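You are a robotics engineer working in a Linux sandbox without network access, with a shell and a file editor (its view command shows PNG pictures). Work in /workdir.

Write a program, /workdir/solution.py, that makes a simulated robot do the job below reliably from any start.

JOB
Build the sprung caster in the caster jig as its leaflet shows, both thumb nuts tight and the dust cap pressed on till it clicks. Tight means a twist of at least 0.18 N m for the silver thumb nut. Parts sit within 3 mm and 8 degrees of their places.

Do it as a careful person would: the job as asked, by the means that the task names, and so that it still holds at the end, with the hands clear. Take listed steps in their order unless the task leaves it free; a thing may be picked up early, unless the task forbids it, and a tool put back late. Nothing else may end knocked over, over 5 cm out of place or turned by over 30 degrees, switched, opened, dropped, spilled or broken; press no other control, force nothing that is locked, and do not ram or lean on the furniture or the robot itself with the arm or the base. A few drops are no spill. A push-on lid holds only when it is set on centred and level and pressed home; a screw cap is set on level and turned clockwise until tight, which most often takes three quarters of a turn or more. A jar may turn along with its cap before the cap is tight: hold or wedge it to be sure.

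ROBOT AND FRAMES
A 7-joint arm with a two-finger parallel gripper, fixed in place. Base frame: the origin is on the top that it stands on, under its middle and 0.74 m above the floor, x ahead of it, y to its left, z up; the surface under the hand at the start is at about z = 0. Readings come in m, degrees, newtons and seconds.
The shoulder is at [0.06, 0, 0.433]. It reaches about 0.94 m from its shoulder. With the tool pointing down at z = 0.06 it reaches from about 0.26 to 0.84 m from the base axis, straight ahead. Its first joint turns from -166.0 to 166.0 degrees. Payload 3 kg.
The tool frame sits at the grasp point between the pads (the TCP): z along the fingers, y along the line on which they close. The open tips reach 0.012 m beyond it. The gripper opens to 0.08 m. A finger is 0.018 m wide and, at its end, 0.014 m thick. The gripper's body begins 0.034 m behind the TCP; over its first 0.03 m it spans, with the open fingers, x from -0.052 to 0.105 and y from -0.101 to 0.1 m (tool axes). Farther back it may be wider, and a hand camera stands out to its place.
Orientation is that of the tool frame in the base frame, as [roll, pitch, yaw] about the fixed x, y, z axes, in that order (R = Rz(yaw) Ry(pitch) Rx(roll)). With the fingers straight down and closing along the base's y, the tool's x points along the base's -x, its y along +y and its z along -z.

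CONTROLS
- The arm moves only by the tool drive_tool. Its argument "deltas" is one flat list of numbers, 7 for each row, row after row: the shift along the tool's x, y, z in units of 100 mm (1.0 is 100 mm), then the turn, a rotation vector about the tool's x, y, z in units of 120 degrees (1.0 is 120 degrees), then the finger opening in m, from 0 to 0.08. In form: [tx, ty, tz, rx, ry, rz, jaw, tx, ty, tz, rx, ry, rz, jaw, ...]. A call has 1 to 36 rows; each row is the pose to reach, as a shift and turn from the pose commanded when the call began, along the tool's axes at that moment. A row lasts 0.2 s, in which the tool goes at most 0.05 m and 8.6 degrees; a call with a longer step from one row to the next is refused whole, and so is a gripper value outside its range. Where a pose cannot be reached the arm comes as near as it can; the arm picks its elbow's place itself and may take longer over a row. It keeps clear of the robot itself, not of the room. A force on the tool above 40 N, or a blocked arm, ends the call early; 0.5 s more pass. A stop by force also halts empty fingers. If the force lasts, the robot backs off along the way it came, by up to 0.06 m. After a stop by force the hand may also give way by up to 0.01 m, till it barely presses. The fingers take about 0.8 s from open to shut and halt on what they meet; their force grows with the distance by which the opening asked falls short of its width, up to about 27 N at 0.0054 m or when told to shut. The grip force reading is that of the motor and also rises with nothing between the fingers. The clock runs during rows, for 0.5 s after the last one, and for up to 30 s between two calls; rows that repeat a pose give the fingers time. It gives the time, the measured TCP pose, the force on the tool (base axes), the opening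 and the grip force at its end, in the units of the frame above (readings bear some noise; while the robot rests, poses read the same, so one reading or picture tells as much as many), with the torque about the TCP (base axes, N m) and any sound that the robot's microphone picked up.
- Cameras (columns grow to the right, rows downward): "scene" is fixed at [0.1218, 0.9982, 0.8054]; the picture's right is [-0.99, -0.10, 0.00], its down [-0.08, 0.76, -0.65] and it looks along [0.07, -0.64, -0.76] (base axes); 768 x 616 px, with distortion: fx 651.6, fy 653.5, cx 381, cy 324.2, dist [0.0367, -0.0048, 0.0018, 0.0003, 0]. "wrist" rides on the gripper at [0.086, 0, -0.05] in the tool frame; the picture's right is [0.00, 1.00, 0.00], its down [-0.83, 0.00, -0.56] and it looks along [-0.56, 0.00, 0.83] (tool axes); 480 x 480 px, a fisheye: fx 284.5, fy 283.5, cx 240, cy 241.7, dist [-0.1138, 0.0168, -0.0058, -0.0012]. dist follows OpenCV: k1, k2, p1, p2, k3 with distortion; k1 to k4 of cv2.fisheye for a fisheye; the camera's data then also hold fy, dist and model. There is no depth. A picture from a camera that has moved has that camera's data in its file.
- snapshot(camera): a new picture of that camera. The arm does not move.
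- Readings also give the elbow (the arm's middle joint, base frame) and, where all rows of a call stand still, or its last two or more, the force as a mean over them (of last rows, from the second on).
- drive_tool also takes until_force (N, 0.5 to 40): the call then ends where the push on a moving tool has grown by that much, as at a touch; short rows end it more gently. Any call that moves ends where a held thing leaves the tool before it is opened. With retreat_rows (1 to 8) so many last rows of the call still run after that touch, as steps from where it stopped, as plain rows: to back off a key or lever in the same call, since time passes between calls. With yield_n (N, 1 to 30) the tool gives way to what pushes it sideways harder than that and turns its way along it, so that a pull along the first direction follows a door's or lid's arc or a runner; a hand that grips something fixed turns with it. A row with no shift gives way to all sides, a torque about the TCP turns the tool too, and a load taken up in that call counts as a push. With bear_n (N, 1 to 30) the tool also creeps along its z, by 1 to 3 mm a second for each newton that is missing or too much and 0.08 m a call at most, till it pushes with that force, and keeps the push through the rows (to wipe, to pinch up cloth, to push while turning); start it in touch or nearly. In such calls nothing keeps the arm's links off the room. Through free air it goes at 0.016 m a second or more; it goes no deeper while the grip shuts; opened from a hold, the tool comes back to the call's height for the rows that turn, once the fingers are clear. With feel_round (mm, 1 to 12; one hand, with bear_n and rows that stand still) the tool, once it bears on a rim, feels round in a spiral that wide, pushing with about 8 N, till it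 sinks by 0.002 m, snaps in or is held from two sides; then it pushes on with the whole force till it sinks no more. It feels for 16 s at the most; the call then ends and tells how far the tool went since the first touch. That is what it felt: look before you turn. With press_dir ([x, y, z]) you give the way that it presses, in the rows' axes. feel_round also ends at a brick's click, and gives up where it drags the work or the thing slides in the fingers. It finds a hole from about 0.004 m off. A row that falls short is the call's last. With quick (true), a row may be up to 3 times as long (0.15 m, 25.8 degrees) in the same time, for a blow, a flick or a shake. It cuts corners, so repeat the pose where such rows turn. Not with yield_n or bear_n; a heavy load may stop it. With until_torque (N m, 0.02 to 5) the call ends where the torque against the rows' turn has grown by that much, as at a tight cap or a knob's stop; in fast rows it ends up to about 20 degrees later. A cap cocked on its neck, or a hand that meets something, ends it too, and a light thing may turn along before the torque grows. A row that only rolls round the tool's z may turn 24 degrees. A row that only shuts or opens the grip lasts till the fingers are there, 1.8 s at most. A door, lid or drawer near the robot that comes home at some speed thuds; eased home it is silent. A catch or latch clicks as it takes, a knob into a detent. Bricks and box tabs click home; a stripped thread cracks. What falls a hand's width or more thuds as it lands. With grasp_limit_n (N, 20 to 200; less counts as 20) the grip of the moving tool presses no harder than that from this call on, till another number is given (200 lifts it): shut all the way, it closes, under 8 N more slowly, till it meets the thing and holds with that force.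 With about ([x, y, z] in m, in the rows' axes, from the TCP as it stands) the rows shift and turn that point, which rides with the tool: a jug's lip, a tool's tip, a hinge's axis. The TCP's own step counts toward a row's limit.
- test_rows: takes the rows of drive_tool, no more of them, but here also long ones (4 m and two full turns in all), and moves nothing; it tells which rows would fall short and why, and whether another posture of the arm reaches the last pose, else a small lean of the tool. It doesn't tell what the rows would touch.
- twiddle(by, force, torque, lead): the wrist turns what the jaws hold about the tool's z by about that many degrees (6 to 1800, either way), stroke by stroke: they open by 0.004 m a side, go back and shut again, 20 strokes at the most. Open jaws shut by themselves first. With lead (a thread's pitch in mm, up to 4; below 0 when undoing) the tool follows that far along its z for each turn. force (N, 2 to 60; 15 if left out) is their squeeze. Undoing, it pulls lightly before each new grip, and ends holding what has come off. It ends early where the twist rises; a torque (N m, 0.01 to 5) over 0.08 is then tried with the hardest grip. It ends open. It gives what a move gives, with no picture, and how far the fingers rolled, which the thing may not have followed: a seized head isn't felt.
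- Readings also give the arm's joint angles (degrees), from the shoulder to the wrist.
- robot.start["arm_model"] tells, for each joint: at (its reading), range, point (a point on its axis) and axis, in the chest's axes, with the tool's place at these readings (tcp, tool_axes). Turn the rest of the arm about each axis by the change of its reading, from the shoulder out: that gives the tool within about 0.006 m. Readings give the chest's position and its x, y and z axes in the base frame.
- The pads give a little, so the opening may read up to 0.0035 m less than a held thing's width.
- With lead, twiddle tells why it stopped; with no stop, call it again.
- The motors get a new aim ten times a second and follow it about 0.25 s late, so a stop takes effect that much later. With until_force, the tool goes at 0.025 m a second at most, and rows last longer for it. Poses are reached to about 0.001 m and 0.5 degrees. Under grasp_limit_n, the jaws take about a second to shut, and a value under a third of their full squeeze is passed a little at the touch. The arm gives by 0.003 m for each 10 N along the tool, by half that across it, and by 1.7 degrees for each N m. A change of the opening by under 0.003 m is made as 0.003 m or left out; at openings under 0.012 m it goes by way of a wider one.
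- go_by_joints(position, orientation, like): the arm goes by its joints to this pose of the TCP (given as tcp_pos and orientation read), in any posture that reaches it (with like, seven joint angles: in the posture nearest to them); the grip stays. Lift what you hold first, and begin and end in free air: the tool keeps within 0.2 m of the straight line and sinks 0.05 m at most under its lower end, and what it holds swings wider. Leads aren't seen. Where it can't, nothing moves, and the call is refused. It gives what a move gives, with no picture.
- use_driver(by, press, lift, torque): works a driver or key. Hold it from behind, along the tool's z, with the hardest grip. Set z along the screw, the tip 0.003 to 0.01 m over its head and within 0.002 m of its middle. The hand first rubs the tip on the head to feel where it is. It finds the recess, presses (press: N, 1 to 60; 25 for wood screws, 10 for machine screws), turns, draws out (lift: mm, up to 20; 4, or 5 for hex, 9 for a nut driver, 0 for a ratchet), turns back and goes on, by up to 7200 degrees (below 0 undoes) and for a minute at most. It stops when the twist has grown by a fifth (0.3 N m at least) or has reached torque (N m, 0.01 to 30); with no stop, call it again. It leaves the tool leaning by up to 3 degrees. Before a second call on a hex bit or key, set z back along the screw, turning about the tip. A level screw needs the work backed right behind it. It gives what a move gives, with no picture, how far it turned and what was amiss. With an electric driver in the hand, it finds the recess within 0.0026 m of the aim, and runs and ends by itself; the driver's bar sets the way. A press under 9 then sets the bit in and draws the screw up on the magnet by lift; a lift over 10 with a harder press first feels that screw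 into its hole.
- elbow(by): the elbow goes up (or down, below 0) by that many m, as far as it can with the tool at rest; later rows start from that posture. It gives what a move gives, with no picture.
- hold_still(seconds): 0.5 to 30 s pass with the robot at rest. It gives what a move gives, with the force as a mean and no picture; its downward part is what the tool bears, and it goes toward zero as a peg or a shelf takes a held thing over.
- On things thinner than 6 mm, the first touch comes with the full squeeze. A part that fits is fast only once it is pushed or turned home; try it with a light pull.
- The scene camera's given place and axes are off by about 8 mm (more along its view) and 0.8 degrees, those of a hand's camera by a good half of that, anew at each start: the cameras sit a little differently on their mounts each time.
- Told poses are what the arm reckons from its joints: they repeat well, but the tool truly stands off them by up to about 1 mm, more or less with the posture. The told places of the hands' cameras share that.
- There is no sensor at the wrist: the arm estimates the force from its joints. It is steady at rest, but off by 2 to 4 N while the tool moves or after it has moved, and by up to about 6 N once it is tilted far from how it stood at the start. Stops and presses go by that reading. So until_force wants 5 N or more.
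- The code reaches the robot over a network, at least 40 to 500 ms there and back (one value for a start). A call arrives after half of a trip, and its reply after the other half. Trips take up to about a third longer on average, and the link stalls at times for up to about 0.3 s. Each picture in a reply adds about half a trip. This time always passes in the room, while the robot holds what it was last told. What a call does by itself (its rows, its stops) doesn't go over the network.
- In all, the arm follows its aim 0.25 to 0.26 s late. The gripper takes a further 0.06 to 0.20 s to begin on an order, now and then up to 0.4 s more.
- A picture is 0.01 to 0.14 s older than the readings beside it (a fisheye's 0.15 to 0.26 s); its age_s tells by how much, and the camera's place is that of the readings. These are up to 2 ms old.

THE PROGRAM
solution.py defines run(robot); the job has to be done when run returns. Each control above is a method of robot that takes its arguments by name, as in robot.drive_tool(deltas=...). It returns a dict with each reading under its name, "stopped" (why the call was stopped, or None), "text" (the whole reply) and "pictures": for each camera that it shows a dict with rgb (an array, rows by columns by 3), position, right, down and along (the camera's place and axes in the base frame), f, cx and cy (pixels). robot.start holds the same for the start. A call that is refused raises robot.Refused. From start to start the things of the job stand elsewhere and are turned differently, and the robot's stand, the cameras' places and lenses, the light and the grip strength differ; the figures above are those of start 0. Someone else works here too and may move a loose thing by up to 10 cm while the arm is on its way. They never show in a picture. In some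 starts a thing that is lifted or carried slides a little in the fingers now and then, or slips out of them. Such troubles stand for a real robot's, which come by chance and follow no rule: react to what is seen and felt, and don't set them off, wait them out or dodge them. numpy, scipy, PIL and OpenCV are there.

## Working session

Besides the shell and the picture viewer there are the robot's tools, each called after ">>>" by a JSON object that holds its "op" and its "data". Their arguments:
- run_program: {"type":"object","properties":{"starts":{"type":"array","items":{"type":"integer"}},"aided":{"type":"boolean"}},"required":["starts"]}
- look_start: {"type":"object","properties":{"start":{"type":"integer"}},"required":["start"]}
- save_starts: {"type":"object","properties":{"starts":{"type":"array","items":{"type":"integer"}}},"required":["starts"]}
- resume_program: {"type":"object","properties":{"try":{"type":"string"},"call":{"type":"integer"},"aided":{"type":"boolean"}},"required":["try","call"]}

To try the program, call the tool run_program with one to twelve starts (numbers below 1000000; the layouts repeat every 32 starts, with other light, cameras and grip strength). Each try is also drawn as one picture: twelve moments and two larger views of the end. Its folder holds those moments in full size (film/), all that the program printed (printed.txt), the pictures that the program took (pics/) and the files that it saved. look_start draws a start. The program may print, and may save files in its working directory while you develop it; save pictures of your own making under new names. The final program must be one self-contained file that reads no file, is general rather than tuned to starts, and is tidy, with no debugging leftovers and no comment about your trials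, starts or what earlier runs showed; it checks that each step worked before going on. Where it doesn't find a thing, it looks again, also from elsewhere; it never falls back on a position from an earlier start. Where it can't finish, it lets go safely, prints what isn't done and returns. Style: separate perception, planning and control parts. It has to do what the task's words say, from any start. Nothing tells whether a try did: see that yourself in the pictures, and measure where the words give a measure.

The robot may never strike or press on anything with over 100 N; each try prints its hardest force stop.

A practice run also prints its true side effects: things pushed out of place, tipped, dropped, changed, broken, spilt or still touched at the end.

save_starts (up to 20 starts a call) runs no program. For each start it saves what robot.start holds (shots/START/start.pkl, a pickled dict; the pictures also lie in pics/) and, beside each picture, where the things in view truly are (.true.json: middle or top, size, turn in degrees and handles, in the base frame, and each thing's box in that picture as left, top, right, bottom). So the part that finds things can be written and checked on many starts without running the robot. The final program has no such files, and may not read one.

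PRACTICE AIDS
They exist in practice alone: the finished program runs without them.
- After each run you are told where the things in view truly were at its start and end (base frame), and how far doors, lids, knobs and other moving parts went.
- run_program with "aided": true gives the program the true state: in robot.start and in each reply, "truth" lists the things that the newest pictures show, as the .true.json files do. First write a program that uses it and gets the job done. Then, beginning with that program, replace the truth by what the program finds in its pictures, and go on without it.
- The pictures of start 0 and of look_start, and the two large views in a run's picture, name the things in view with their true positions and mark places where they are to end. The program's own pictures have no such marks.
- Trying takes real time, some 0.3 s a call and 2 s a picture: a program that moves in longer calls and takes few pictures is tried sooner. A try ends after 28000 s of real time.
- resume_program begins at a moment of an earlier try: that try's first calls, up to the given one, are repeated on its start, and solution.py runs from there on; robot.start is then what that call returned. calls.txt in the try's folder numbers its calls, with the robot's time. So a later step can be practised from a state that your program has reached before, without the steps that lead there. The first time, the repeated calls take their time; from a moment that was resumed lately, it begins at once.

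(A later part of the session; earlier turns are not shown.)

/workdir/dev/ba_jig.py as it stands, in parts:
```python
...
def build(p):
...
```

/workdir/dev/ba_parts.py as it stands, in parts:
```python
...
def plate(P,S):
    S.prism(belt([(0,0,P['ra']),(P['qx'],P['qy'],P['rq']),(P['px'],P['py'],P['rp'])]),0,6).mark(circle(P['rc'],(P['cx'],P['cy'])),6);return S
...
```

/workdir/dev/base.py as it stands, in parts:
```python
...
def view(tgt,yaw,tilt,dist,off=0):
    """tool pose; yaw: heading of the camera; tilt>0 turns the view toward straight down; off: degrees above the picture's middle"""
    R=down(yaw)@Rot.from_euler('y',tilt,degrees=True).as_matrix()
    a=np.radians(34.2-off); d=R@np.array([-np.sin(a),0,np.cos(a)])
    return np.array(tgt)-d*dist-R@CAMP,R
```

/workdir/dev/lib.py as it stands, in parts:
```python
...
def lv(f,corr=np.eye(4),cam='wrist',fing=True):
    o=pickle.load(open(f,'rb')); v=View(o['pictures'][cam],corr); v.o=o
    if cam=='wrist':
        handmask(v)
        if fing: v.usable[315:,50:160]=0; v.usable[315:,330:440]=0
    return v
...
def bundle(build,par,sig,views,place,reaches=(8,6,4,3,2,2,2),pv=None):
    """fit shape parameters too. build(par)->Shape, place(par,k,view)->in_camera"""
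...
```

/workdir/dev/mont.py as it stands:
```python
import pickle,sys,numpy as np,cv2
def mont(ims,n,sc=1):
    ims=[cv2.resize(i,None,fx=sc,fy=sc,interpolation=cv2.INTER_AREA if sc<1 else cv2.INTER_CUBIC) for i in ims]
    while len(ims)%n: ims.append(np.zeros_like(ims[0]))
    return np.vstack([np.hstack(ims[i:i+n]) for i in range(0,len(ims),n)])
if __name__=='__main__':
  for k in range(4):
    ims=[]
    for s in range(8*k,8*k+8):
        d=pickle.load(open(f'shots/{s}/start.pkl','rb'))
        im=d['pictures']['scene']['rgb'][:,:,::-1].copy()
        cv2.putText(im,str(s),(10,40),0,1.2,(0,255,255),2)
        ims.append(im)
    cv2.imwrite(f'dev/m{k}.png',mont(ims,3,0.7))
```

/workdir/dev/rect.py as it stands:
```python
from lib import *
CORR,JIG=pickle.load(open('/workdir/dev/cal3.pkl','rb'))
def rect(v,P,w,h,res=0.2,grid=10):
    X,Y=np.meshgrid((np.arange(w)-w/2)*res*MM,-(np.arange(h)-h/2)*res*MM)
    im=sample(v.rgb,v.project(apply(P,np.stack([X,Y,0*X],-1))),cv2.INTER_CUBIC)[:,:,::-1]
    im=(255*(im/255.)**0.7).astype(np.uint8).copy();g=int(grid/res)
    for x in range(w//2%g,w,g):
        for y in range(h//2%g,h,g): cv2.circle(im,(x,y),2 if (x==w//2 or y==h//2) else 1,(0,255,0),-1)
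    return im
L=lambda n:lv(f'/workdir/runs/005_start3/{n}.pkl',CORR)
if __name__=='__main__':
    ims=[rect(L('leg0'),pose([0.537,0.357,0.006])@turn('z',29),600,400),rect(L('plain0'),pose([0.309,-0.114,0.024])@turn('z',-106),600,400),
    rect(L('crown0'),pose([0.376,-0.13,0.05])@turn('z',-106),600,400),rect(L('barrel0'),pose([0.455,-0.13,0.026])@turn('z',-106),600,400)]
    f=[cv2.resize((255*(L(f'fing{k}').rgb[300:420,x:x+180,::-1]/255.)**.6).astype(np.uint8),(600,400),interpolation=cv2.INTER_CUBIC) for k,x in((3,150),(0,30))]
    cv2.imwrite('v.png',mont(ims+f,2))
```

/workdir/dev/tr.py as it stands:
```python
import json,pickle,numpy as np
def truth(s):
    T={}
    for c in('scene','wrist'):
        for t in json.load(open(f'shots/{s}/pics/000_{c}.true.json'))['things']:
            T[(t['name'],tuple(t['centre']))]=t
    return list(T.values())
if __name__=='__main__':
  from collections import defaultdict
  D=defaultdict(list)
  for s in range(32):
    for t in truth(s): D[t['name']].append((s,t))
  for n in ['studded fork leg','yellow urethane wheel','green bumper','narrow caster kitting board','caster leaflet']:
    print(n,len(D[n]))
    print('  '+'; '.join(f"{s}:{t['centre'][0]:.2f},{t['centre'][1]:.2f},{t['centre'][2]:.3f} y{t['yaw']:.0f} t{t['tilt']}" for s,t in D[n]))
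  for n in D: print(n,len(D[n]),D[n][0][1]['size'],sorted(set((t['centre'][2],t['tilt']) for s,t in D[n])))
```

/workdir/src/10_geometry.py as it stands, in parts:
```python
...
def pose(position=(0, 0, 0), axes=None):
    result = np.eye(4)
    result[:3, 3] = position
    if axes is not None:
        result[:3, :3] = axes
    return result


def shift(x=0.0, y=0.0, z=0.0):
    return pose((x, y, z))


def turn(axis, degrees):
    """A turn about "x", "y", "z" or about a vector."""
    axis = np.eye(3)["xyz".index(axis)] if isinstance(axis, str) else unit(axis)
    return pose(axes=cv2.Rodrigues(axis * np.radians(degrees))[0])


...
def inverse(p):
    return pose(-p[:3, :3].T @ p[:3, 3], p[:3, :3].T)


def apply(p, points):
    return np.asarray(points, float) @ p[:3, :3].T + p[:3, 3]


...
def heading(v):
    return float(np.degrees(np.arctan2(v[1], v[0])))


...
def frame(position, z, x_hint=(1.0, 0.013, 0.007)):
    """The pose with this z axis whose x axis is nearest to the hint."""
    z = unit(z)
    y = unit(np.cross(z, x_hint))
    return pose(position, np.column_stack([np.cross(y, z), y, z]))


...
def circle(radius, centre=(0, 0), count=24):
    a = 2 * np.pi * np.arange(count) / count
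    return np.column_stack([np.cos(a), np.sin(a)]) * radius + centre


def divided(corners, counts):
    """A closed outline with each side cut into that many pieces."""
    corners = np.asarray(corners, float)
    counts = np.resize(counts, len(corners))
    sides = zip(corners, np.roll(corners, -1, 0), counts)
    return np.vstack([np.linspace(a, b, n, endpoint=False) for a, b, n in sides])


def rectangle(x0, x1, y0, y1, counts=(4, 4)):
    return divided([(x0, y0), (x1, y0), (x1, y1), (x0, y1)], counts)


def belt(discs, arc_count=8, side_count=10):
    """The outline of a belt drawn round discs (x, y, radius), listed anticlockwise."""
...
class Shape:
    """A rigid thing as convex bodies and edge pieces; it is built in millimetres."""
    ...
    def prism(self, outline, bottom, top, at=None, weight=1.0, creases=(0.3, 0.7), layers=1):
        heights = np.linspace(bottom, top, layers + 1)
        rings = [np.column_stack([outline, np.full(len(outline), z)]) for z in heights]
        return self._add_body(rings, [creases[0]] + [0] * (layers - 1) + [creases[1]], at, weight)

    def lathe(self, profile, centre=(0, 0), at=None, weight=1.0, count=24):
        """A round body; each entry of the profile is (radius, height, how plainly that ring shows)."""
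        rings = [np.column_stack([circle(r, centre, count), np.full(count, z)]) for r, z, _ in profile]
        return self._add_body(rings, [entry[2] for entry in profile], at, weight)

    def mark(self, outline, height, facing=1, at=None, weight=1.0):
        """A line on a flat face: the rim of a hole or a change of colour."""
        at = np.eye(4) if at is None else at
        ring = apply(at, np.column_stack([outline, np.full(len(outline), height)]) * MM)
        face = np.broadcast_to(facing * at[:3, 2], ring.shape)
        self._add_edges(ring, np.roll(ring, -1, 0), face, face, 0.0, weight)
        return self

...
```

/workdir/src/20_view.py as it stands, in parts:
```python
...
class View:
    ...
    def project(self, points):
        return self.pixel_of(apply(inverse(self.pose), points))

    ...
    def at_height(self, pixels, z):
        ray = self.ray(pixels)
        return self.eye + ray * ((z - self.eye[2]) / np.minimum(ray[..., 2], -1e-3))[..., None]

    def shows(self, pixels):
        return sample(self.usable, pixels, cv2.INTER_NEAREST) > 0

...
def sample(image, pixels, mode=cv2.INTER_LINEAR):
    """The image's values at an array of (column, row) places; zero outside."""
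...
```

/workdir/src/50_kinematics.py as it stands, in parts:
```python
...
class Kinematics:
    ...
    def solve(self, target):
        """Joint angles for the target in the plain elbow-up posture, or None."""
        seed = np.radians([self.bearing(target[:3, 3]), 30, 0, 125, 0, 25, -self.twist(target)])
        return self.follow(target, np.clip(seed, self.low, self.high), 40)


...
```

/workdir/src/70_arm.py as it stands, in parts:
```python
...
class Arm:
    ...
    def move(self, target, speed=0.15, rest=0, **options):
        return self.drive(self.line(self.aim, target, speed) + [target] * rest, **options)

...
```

View /workdir/dev/v.png

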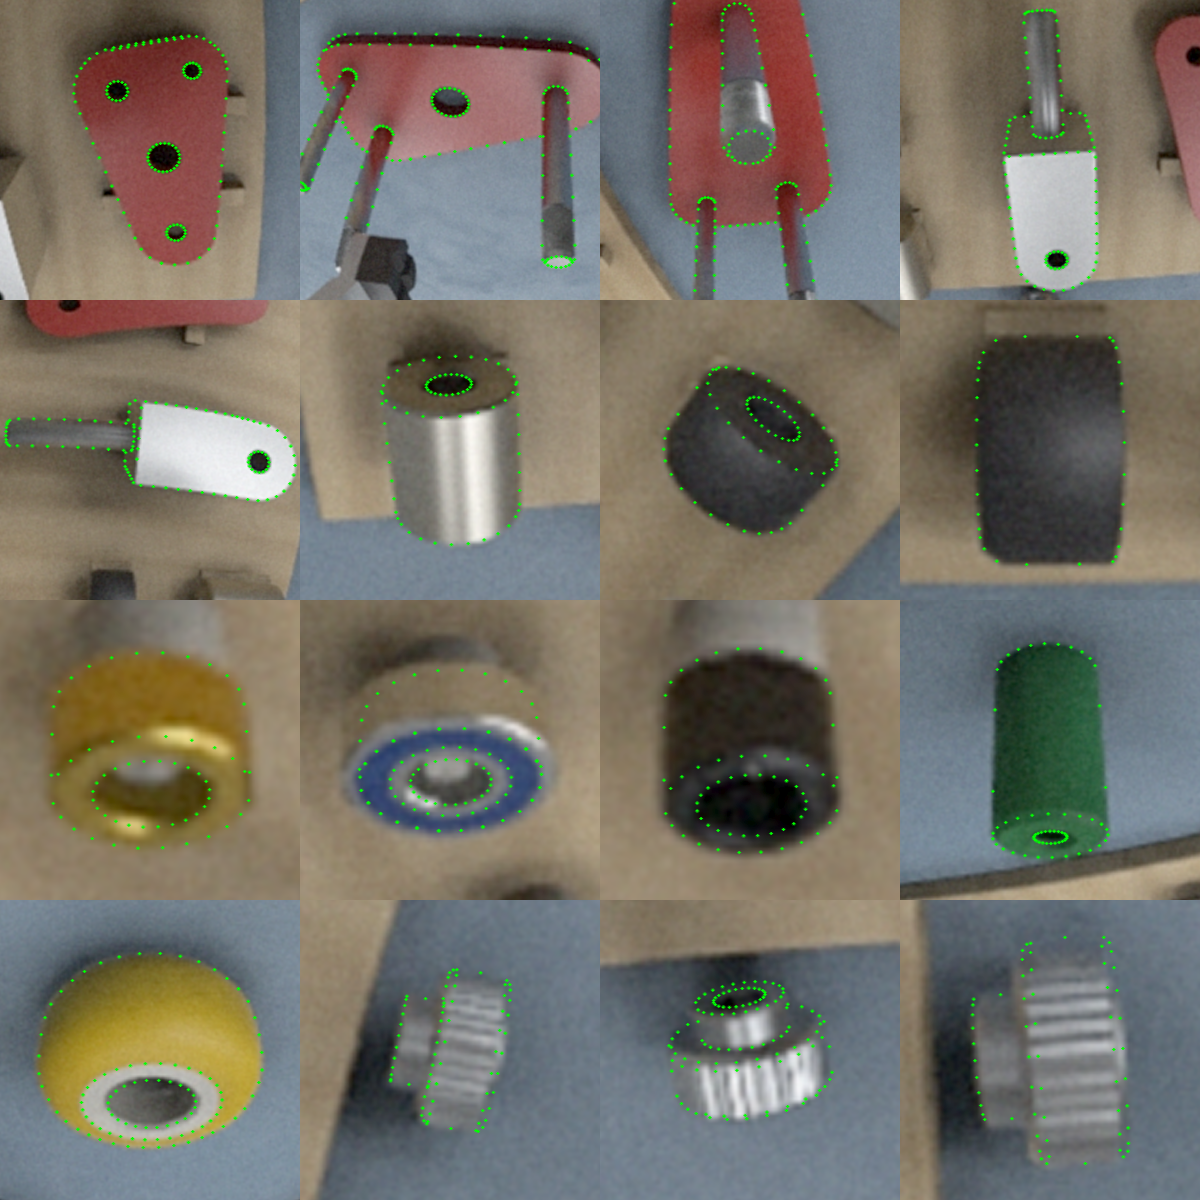

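```bash
cd /workdir; cat > src/15_models.py <<'E'


# =============================================================================
# What the things look like (millimetres; round parts have their axis along z)
# =============================================================================

JIG_TOP = 28.0
AXLE, PIVOT, PIN = (0.0, 0.0), (62.2, 17.2), (67.8, -10.0)
STUD_TOP, PIN_TOP, STEM_HEIGHT, STEM_ROOT, STEM_TIP = 63.0, 51.5, 20.0, 43.0, 89.0
ALONG_X = turn("y", 90)


def rod(radius, bottom, top, chamfer, pieces=8):
    return [(radius, z, 0) for z in np.linspace(bottom, top - chamfer, pieces + 1)] + [(radius - chamfer, top, 0.7)]


def jig_shape():
    shape = Shape().prism(rectangle(-75.8, 75.8, -55.7, 55.7, (24, 18)), 0, JIG_TOP, weight=0.4, creases=(0, 0.7))
    pins = [(-44.5, 17.0, 9), (-44.5, -19.8, 9), (26.7, 37.7, 9), (38.0, -29.0, 9), (54.7, -13.2, 9),
            (67.3, 37.2, 22), (67.3, -4.1, 22)]
    for x, y, height in pins:
        top = JIG_TOP + height
        profile = [(5.1, JIG_TOP, 0), (5.1, (JIG_TOP + top - 3.8) / 2, 0), (5.1, top - 3.8, 0), (3.3, top, 0.7)]
        shape.lathe(profile, (x, y), count=16)
    shape.prism(rectangle(60.3, 73.3, 3.6, 29.6, (4, 8)), JIG_TOP, JIG_TOP + 5.8)
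    shape.mark(rectangle(-36.7, 33.7, -52.5, -40.0, (20, 4)), JIG_TOP)
    for corner in rectangle(-67.3, 67.3, -47.4, 47.4, (1, 1)):
        shape.mark(circle(5.2, corner, 12), JIG_TOP, weight=0.5)
    return shape


def plate_shape():
    shape = Shape().prism(belt([(*AXLE, 16.8), (*PIN, 12.7), (*PIVOT, 15.8)]), 0, 6)
    return shape.mark(circle(6.1, (34.0, 2.7)), 6).mark(circle(6.1, (34.0, 2.7)), 0, -1)


def studded_leg_shape():
    shape = plate_shape()
    for centre, radius, top in ((AXLE, 3.85, STUD_TOP), (PIVOT, 3.85, STUD_TOP), (PIN, 2.9, PIN_TOP)):
        shape.lathe(rod(radius, 6, top, 0.7), centre, count=16)
    return shape


def plain_leg_shape():
    shape = plate_shape()
    for centre, radius in ((AXLE, 4.0), (PIVOT, 4.0), (PIN, 3.1)):
        shape.mark(circle(radius, centre, 16), 6).mark(circle(radius, centre, 16), 0, -1)
    return shape


def crown_shape():
    nose = circle(15, count=24)[6:19]
    outline = divided(np.vstack([nose, [(STEM_ROOT, -15), (STEM_ROOT, 15)]]), [1] * 12 + [10, 8, 10])
    shape = Shape().prism(outline, 0, 40, layers=6).mark(circle(4.1, count=16), 40).mark(circle(4.1, count=16), 0, -1)
    return shape.lathe(rod(5.2, STEM_ROOT, STEM_TIP, 1), (-STEM_HEIGHT, 0), at=ALONG_X, count=16)


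def round_shape(profile, rings, open_top=True, count=24):
    """A round part, centred on its middle, with rings that show on its flat ends."""
    shape = Shape().lathe(profile, count=count)
    for radius, weight in rings:
        shape.mark(circle(radius, count=count), profile[0][1], -1, weight=weight)
        if open_top:
            shape.mark(circle(radius, count=count), profile[-1][1], weight=weight)
    return shape


def tube_profile(radius, length, pieces=2):
    heights = np.linspace(-length / 2, length / 2, pieces + 1)
    return [(radius, z, 0.6 * (abs(z) == length / 2)) for z in heights]


def nut_shape():
    shape = Shape().lathe([(7.3, -8, 0.5), (7.3, -5, 0), (7.3, -2, 0.3)])
    shape.lathe([(11.8, -2, 0.3), (12.6, -1.2, 0.3), (12.6, 3, 0), (12.6, 7.2, 0.3), (11.8, 8, 0.5)])
    return shape.mark(circle(4.2), 8).mark(circle(4.2), -8, -1)


def wheel_shape():
    half = [(21.7, 15), (25.6, 12), (28.2, 7)]
    profile = [(r, -z, 0) for r, z in half] + [(28.7, 0, 0)] + [(r, z, 0) for r, z in half[::-1]]
    return round_shape(profile, [(17.3, 1), (10.9, 1)], count=32)


def board_shape(length, width):
    return Shape().prism(rectangle(-length / 2, length / 2, -width / 2, width / 2, (24, 24)), 0, 10, creases=(0.3, 0.5))


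CAP_PROFILE = [(15.1, -9, 0.4), (15.6, -8.5, 0), (15.6, -1, 0), (15.6, 5.7, 0), (14.6, 8, 0), (12.3, 9, 0.1)]
SHAPES = {
    "jig": jig_shape(),
    "studded leg": studded_leg_shape(),
    "plain leg": plain_leg_shape(),
    "crown": crown_shape(),
    "spacer": round_shape(tube_profile(7.1, 7.8), [(4.3, 1)]),
    "bearing": round_shape(tube_profile(10.6, 7.2), [(4.1, 0.6), (6.1, 1), (9.2, 1)]),
    "tube": round_shape(tube_profile(6.25, 9.8), [(4.1, 0.4)]),
    "wheel": wheel_shape(),
    "bumper": round_shape(tube_profile(10.6, 38.6, 8), [(3.2, 1)]),
    "nut": nut_shape(),
    "barrel": round_shape(tube_profile(15.7, 35.6, 8), [(5.4, 1)]),
    "cap": round_shape(CAP_PROFILE, [(5.9, 0.4)], open_top=False),
    "wide board": board_shape(210, 230),
    "narrow board": board_shape(170, 230),
}
E
cat > src/30_plan_view.py <<'E'


# =============================================================================
# Perception: the bench from above, and the jig on it
# =============================================================================

class Chart:
    """A square grid laid on the bench, for pictures redrawn as if from straight above."""

    def __init__(self, centre, half_size, cell):
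        self.cell = cell
        self.corner = np.asarray(centre)[:2] - half_size
        steps = np.arange(int(round(2 * half_size / cell)) + 1) * cell
        self.places = np.stack(np.meshgrid(steps, steps), -1) + self.corner

    def points(self, z):
        return np.concatenate([self.places, np.full((*self.places.shape[:2], 1), z)], -1)

    def draw(self, view, z):
        """The view redrawn for things at height z, and where it shows the bench."""
        pixels = view.project(self.points(z))
        return sample(view.rgb, pixels).astype(np.float32), view.shows(pixels)

    def index(self, places):
        return (np.asarray(places)[..., :2] - self.corner) / self.cell

    def place(self, index):
        return self.corner + np.asarray(index, float) * self.cell


def jig_template(facing, lean, cell):
    """How bright the jig looks from above, when things that stand on it seem to lean that far per unit of height."""
    half = int(0.1 / cell)
    image, mask = np.zeros((2, 2 * half + 1, 2 * half + 1), np.float32)

    def paint(target, points, value):
        points = apply(turn("z", facing), points)
        flat = points[:, :2] + lean * (points[:, 2:] - JIG_TOP * MM)
        cv2.fillConvexPoly(target, cv2.convexHull(np.round((flat / cell + half) * 16).astype(np.int32)), value, shift=4)

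    plate, *fittings = (corners for _, corners in SHAPES["jig"].bodies)
    paint(mask, plate[plate[:, 2] > 0], 1.0)
    for corners in fittings:
        paint(image, corners, 0.7)
    paint(image, np.column_stack([rectangle(-36, 33, -52, -41, (1, 1)), np.full(4, JIG_TOP)]) * MM, 0.8)
    return cv2.GaussianBlur(image, (0, 0), 1.0), mask


def find_jig(view, around, half_size):
    """The jig's pose in one picture and the support for it."""
    chart = Chart(around, half_size + 0.1, 0.003)
    rgb, shown = chart.draw(view, JIG_TOP * MM)
    grey = cv2.GaussianBlur(rgb.min(2), (0, 0), 0.8)
    detail = np.log(grey + 15) - np.log(cv2.medianBlur(grey.astype(np.uint8), 15) + 15.0).astype(np.float32)
    detail = np.clip(detail, 0, 0.9) * cv2.erode(shown.astype(np.uint8), np.ones((9, 9)))
    sight = view.ray(view.centre)
    candidates = []
    for facing in range(0, 360, 5):
        image, mask = jig_template(facing, sight[:2] / -sight[2], chart.cell)
        pattern = (image - (image * mask).sum() / mask.sum()) * mask
        energy = cv2.matchTemplate(detail ** 2, mask, cv2.TM_CCORR)
        match = cv2.matchTemplate(detail, pattern, cv2.TM_CCORR) / np.sqrt(energy + 3) / np.linalg.norm(pattern)
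        _, score, _, spot = cv2.minMaxLoc(match)
        candidates.append((score, facing, *chart.place(np.array(spot) + len(image) // 2)))
    fits = [fit(SHAPES["jig"], [view], shift(x, y) @ turn("z", facing), (0.01, 0.01, 0.006, 1, 1, 5))
            for _, facing, x, y in sorted(candidates, reverse=True)[:4]]
    return max(fits, key=lambda found: found[1])
E
cd dev; cat > jigs.py <<'E'
from lib import *
from tr import truth
out={}
for s in range(32):
    v=lv(f'/workdir/shots/{s}/start.pkl',cam='scene');t=time.time()
    J,sup=find_jig(v,v.at_height(v.centre,0),0.35)
    T=truth(s);g=lambda n:[t for t in T if t['name']==n]
    # correct the scene camera's error with the true places of the tube and plain leg
    rel=lambda t:(np.round(apply(inverse(J),t['centre'])[:2]*1000).astype(int).tolist(),round((t['yaw']-heading(J[:3,0])+180)%360-180))
    print(s,np.round(J[:3,3],3),round(heading(J[:3,0])),round(sup,2),'leaf',[rel(t) for t in g('caster leaflet')],'tube',rel(g('black crush tube')[0]),'plain',rel(g('plain fork leg')[0]),'base',np.round(inverse(J)[:2,3],2))
    out[s]=J
print(time.time()-t)
pickle.dump(out,open('jigs.pkl','wb'))
E
python3 jigs.py
```

```text
Traceback (most recent call last):
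  File "/workdir/dev/jigs.py", line 7, in <module>
    T=truth(s);g=lambda n:[t for t in T if t['name']==n]
  File "/workdir/dev/tr.py", line 5, in truth
    for t in json.load(open(f'shots/{s}/pics/000_{c}.true.json'))['things']:
                       ~~~~^^^^^^^^^^^^^^^^^^^^^^^^^^^^^^^^^^^^^
FileNotFoundError: [Errno 2] No such file or directory: 'shots/0/pics/000_scene.true.json'
```

```bash
cd /workdir/dev; sed -i "s#f'shots/#f'/workdir/shots/#" tr.py; python3 jigs.py
```

```text
0 [0.267 0.386 0.004] -90 0.78 leaf [([-26, 323], -6)] tube ([-195, -78], 5) plain ([339, -8], 36) base [ 0.39 -0.27]
1 [ 0.406  0.009 -0.004] -135 0.78 leaf [] tube ([-164, -109], 7) plain ([352, -23], 39) base [ 0.29 -0.28]
2 [0.505 0.266 0.005] 0 0.76 leaf [([35, 351], 13)] tube ([-119, -97], 1) plain ([277, -115], 5) base [-0.51 -0.26]
3 [0.519 0.112 0.013] -135 0.82 leaf [([50, 370], 2)] tube ([-151, -69], 0) plain ([309, 11], 29) base [ 0.45 -0.29]
4 [0.38  0.133 0.01 ] -135 0.74 leaf [] tube ([-190, -60], 0) plain ([151, 58], 3) base [ 0.36 -0.18]
5 [ 0.552 -0.161 -0.002] -45 0.8 leaf [] tube ([-214, -91], -13) plain ([330, -112], 13) base [-0.51 -0.27]
6 [0.435 0.034 0.003] -135 0.67 leaf [] tube ([-163, -88], -9) plain ([239, 19], -2) base [ 0.33 -0.28]
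7 [ 0.474  0.163 -0.005] -136 0.78 leaf [] tube ([-145, -105], 22) plain ([261, 34], 12) base [ 0.45 -0.22]
8 [ 0.557  0.222 -0.008] 0 0.78 leaf [([51, 346], 0)] tube ([-116, -80], 13) plain ([328, -85], 12) base [-0.56 -0.23]
9 [ 0.438 -0.189  0.005] -179 0.81 leaf [([41, 375], -3)] tube ([-135, -82], 4) plain ([259, 55], 2) base [ 0.44 -0.2 ]
10 [ 0.477  0.151 -0.006] -135 0.81 leaf [([29, 353], -1)] tube ([-167, -84], 12) plain ([256, 27], 13) base [ 0.44 -0.23]
11 [0.288 0.386 0.005] -90 0.79 leaf [] tube ([-167, -73], 0) plain ([309, -43], 8) base [ 0.39 -0.29]
12 [0.548 0.227 0.008] 1 0.8 leaf [] tube ([-152, -61], -1) plain ([234, 72], 15) base [-0.55 -0.22]
13 [ 0.469  0.084 -0.018] -135 0.82 leaf [([41, 369], -3)] tube ([-153, -94], -1) plain ([282, 39], 13) base [ 0.39 -0.27]
14 [ 0.516  0.28  -0.002] 0 0.78 leaf [] tube ([-202, -62], -1) plain ([225, -118], 7) base [-0.52 -0.28]
15 [0.507 0.262 0.003] 0 0.76 leaf [] tube ([-200, -42], -1) plain ([202, -116], -9) base [-0.51 -0.26]
16 [ 0.499  0.13  -0.001] -136 0.77 leaf [] tube ([-177, -43], -3) plain ([279, -97], 0) base [ 0.45 -0.26]
17 [0.283 0.398 0.003] -90 0.76 leaf [([92, 353], -6)] tube ([-189, -121], -2) plain ([307, -70], 9) base [ 0.4  -0.28]
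18 [ 0.27   0.397 -0.001] -90 0.82 leaf [] tube ([-191, -76], -5) plain ([254, -18], 13) base [ 0.4  -0.27]
19 [0.285 0.383 0.017] -90 0.83 leaf [] tube ([-170, -69], 0) plain ([211, -4], 11) base [ 0.38 -0.29]
20 [ 0.476  0.092 -0.013] -135 0.8 leaf [([8, 370], 4)] tube ([-134, -54], -3) plain ([263, -17], -18) base [ 0.4  -0.27]
21 [ 0.417  0.027 -0.004] -135 0.8 leaf [([117, 348], -1)] tube ([-197, -195], -25) plain ([312, -67], -24) base [ 0.31 -0.28]
22 [ 0.559  0.226 -0.017] 0 0.77 leaf [([11, 305], -9)] tube ([-162, -61], 0) plain ([240, -79], -23) base [-0.56 -0.23]
23 [0.481 0.092 0.004] -135 0.77 leaf [] tube ([-144, -46], 0) plain ([271, -99], 6) base [ 0.41 -0.27]
24 [0.427 0.044 0.004] -135 0.79 leaf [] tube ([-169, -150], 20) plain ([260, -57], 5) base [ 0.33 -0.27]
25 [0.504 0.112 0.004] -135 0.83 leaf [([34, 332], 13)] tube ([-167, -62], 0) plain ([262, -73], 4) base [ 0.43 -0.28]
26 [ 0.559 -0.161  0.001] -45 0.77 leaf [] tube ([-160, -126], 1) plain ([291, -111], -18) base [-0.51 -0.28]
27 [0.281 0.415 0.008] -90 0.81 leaf [] tube ([-165, -128], -3) plain ([305, -88], -10) base [ 0.41 -0.28]
28 [0.506 0.288 0.003] 0 0.81 leaf [([11, 342], -2)] tube ([-151, -66], 4) plain ([266, -141], -12) base [-0.5  -0.29]
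29 [ 0.559 -0.173 -0.001] -45 0.8 leaf [] tube ([-171, -57], 0) plain ([259, -101], 22) base [-0.52 -0.27]
30 [ 0.226  0.444 -0.005] -90 0.79 leaf [([114, 311], -11)] tube ([-214, -82], -15) plain ([238, -56], -4) base [ 0.44 -0.22]
31 [ 0.494  0.098 -0.009] -135 0.76 leaf [] tube ([-131, -49], 4) plain ([316, -18], -7) base [ 0.42 -0.28]
0.36165904998779297
```

```bash
cd /workdir/dev; cat > furn.py <<'E'
from rect import *
J=pickle.load(open('jigs.pkl','rb'))
def top(s,z,F=None,w=700,h=450,res=2.2,c=(0,.15)):
    v=lv(f'/workdir/shots/{s}/start.pkl',cam='scene')
    F=pose(J[s][:3,3])@turn('z',round(heading(J[s][:3,0])/45)*45) if F is None else F
    return rect(v,F@shift(*c,z),w,h,res,grid=100.1)
if __name__=='__main__':
    ims=[np.median([top(s,z) for s in ss],0).astype(np.uint8) for z in(0,0.1) for ss in([1,3,7,9,10,11,13,16,17,20,23,25,30,31],[2,5,8,12,14,15,22,26,28,29])]
    ims+=[np.median([top(s,.1,np.eye(4),res=1,c=(0,0)) for s in ss],0).astype(np.uint8) for ss in([0,17,27],[3,4,7,10,16,20,21,23])]
    cv2.imwrite('v.png',mont(ims,2))
E
python3 furn.py
```

```text
(no output)
```

View /workdir/dev/v.png

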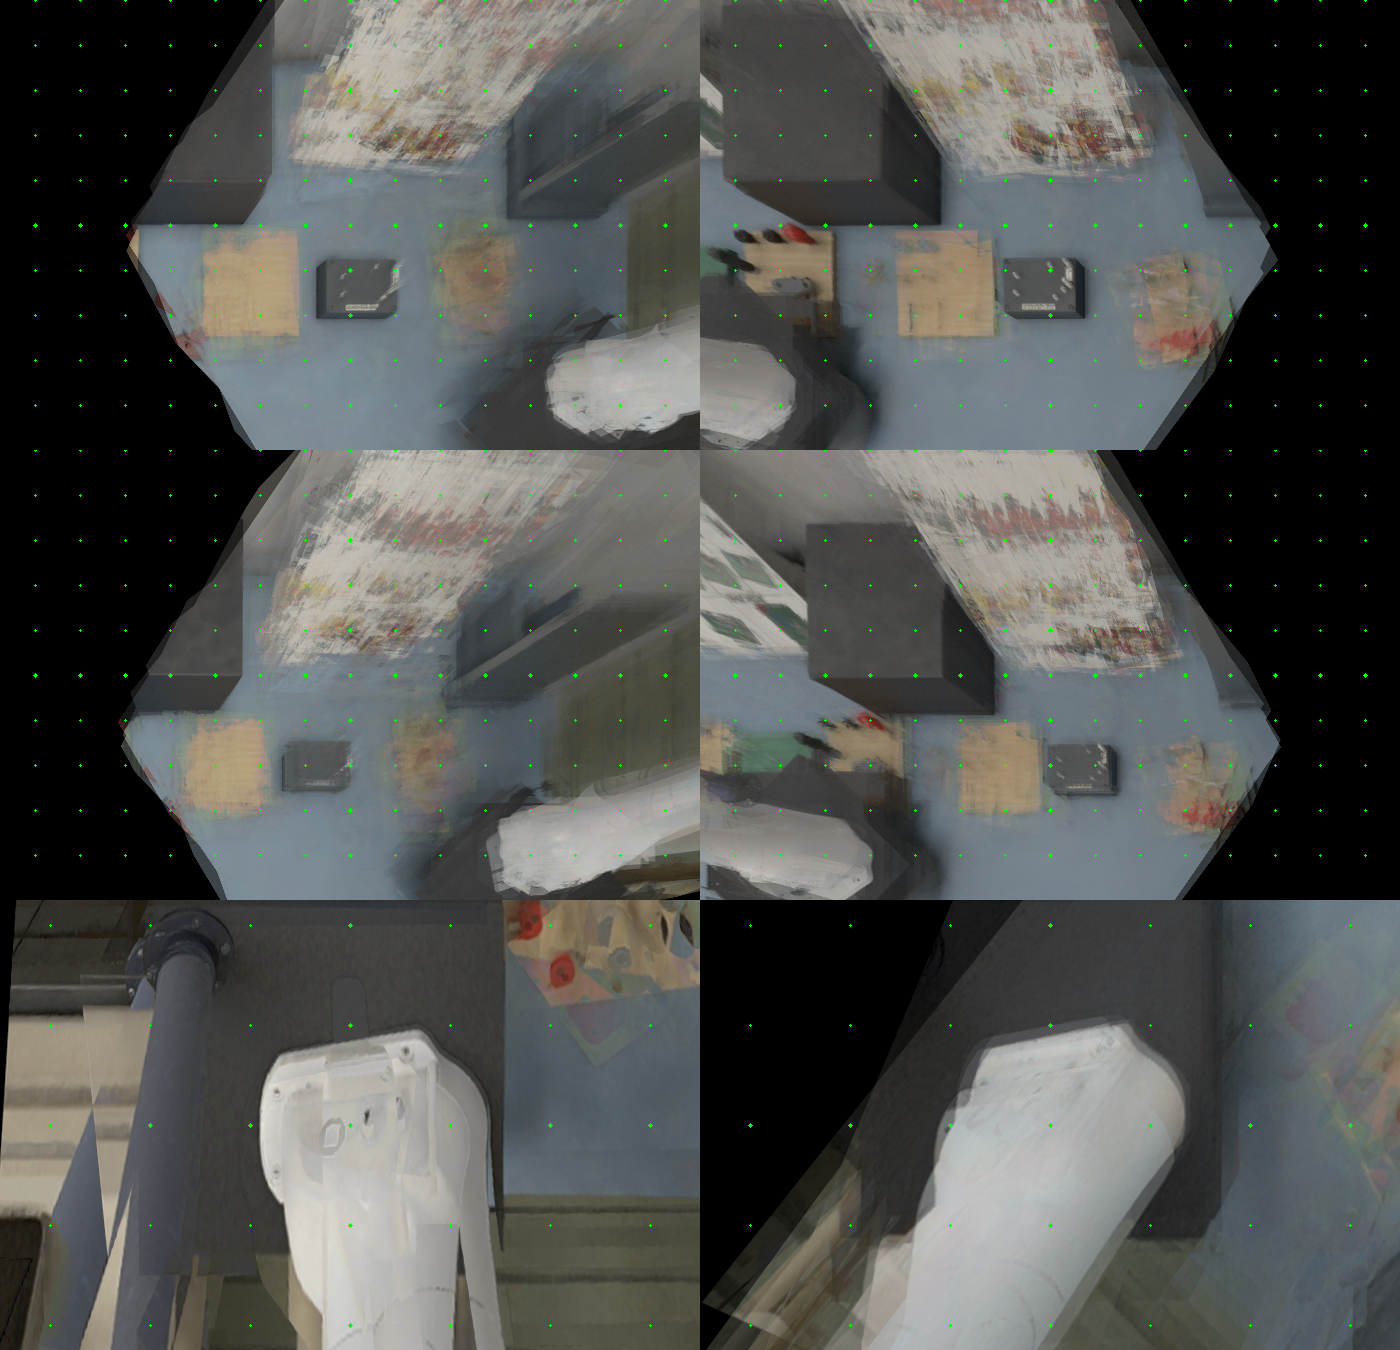

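```bash
cd /workdir/dev
cat > furn2.py <<'E'
from rect import *
J=pickle.load(open('jigs.pkl','rb'))
SV=lambda s:lv(f'/workdir/shots/{s}/start.pkl',cam='scene')
JF=lambda s:pose(J[s][:3,3])@turn('z',round(heading(J[s][:3,0])/45)*45)
def tri(obs,F):
    A=np.zeros((3,3));b=np.zeros(3)
    for s,uv in obs:
        v=SV(s);v.pose=inverse(F(s))@v.pose;r=v.ray(uv);M=np.eye(3)-np.outer(r,r);A+=M;b+=M@v.eye
    return np.linalg.solve(A,b)
def box(S,x0,x1,y0,y1,z0,z1): return S.prism(rectangle(x0,x1,y0,y1,(14,14)),z0,z1,layers=max(1,int((z1-z0)/20)) if 0 else 6)
def run(names,p0,build,ss,F,show,size):
    V=[SV(s) for s in ss];B=lambda p:build(*p)
    p,sd=bundle(B,p0,[20]*len(p0),V,lambda p,k,v:inverse(v.pose)@F(ss[k]),(14,12,10,8,6,4,3))
    print(dict(zip(names.split(),p.round().tolist())))
    return [draw(V[ss.index(s)],[(B(p),F(s))],size,400/size) for s in show]
ims=run('x0 x1 y0 y1 h wx0 wx1 wy0 wy1 wh ry rh',[345,565,170,410,15,365,545,190,215,215,370,90],lambda x0,x1,y0,y1,h,a,b,c,d,e,ry,rh:box(box(box(Shape(),x0,x1,y0,y1,0,h),a,b,c,d,h,e),445,465,d,ry,h,rh),[1,3,9,10,11,13,20,25,27,30,31,6,4,8,24],JF,[3,25,6],260)
ims+=run('x0 x1 y0 y1 z0 z1',[-210,160,-130,230,70,100],lambda *p:box(Shape(),*p),[0,17,27,3,4,7,10,16,20,21,23,2,5,8,12,14,15,22,26,28,29,30],lambda s:np.eye(4),[4,14,21],400)
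run('x0 x1 y0 y1 h',[-540,-240,150,485,100],lambda a,b,c,d,h:box(Shape(),a,b,c,d,0,h),[2,5,8,12,14,15,26,28,29,11,6,17,7],JF,[],1)
cv2.imwrite('v.png',mont([cv2.resize(i,(400,400)) for i in ims],3))
E
python3 furn2.py | grep -v rms
```

```text
{'x0': 348.0, 'x1': 570.0, 'y0': 168.0, 'y1': 444.0, 'h': -7.0, 'wx0': 343.0, 'wx1': 539.0, 'wy0': 182.0, 'wy1': 209.0, 'wh': 197.0, 'ry': 368.0, 'rh': 77.0}
{'x0': -205.0, 'x1': 148.0, 'y0': -130.0, 'y1': 215.0, 'z0': 61.0, 'z1': 96.0}
{'x0': -536.0, 'x1': -238.0, 'y0': 149.0, 'y1': 486.0, 'h': 100.0}
```

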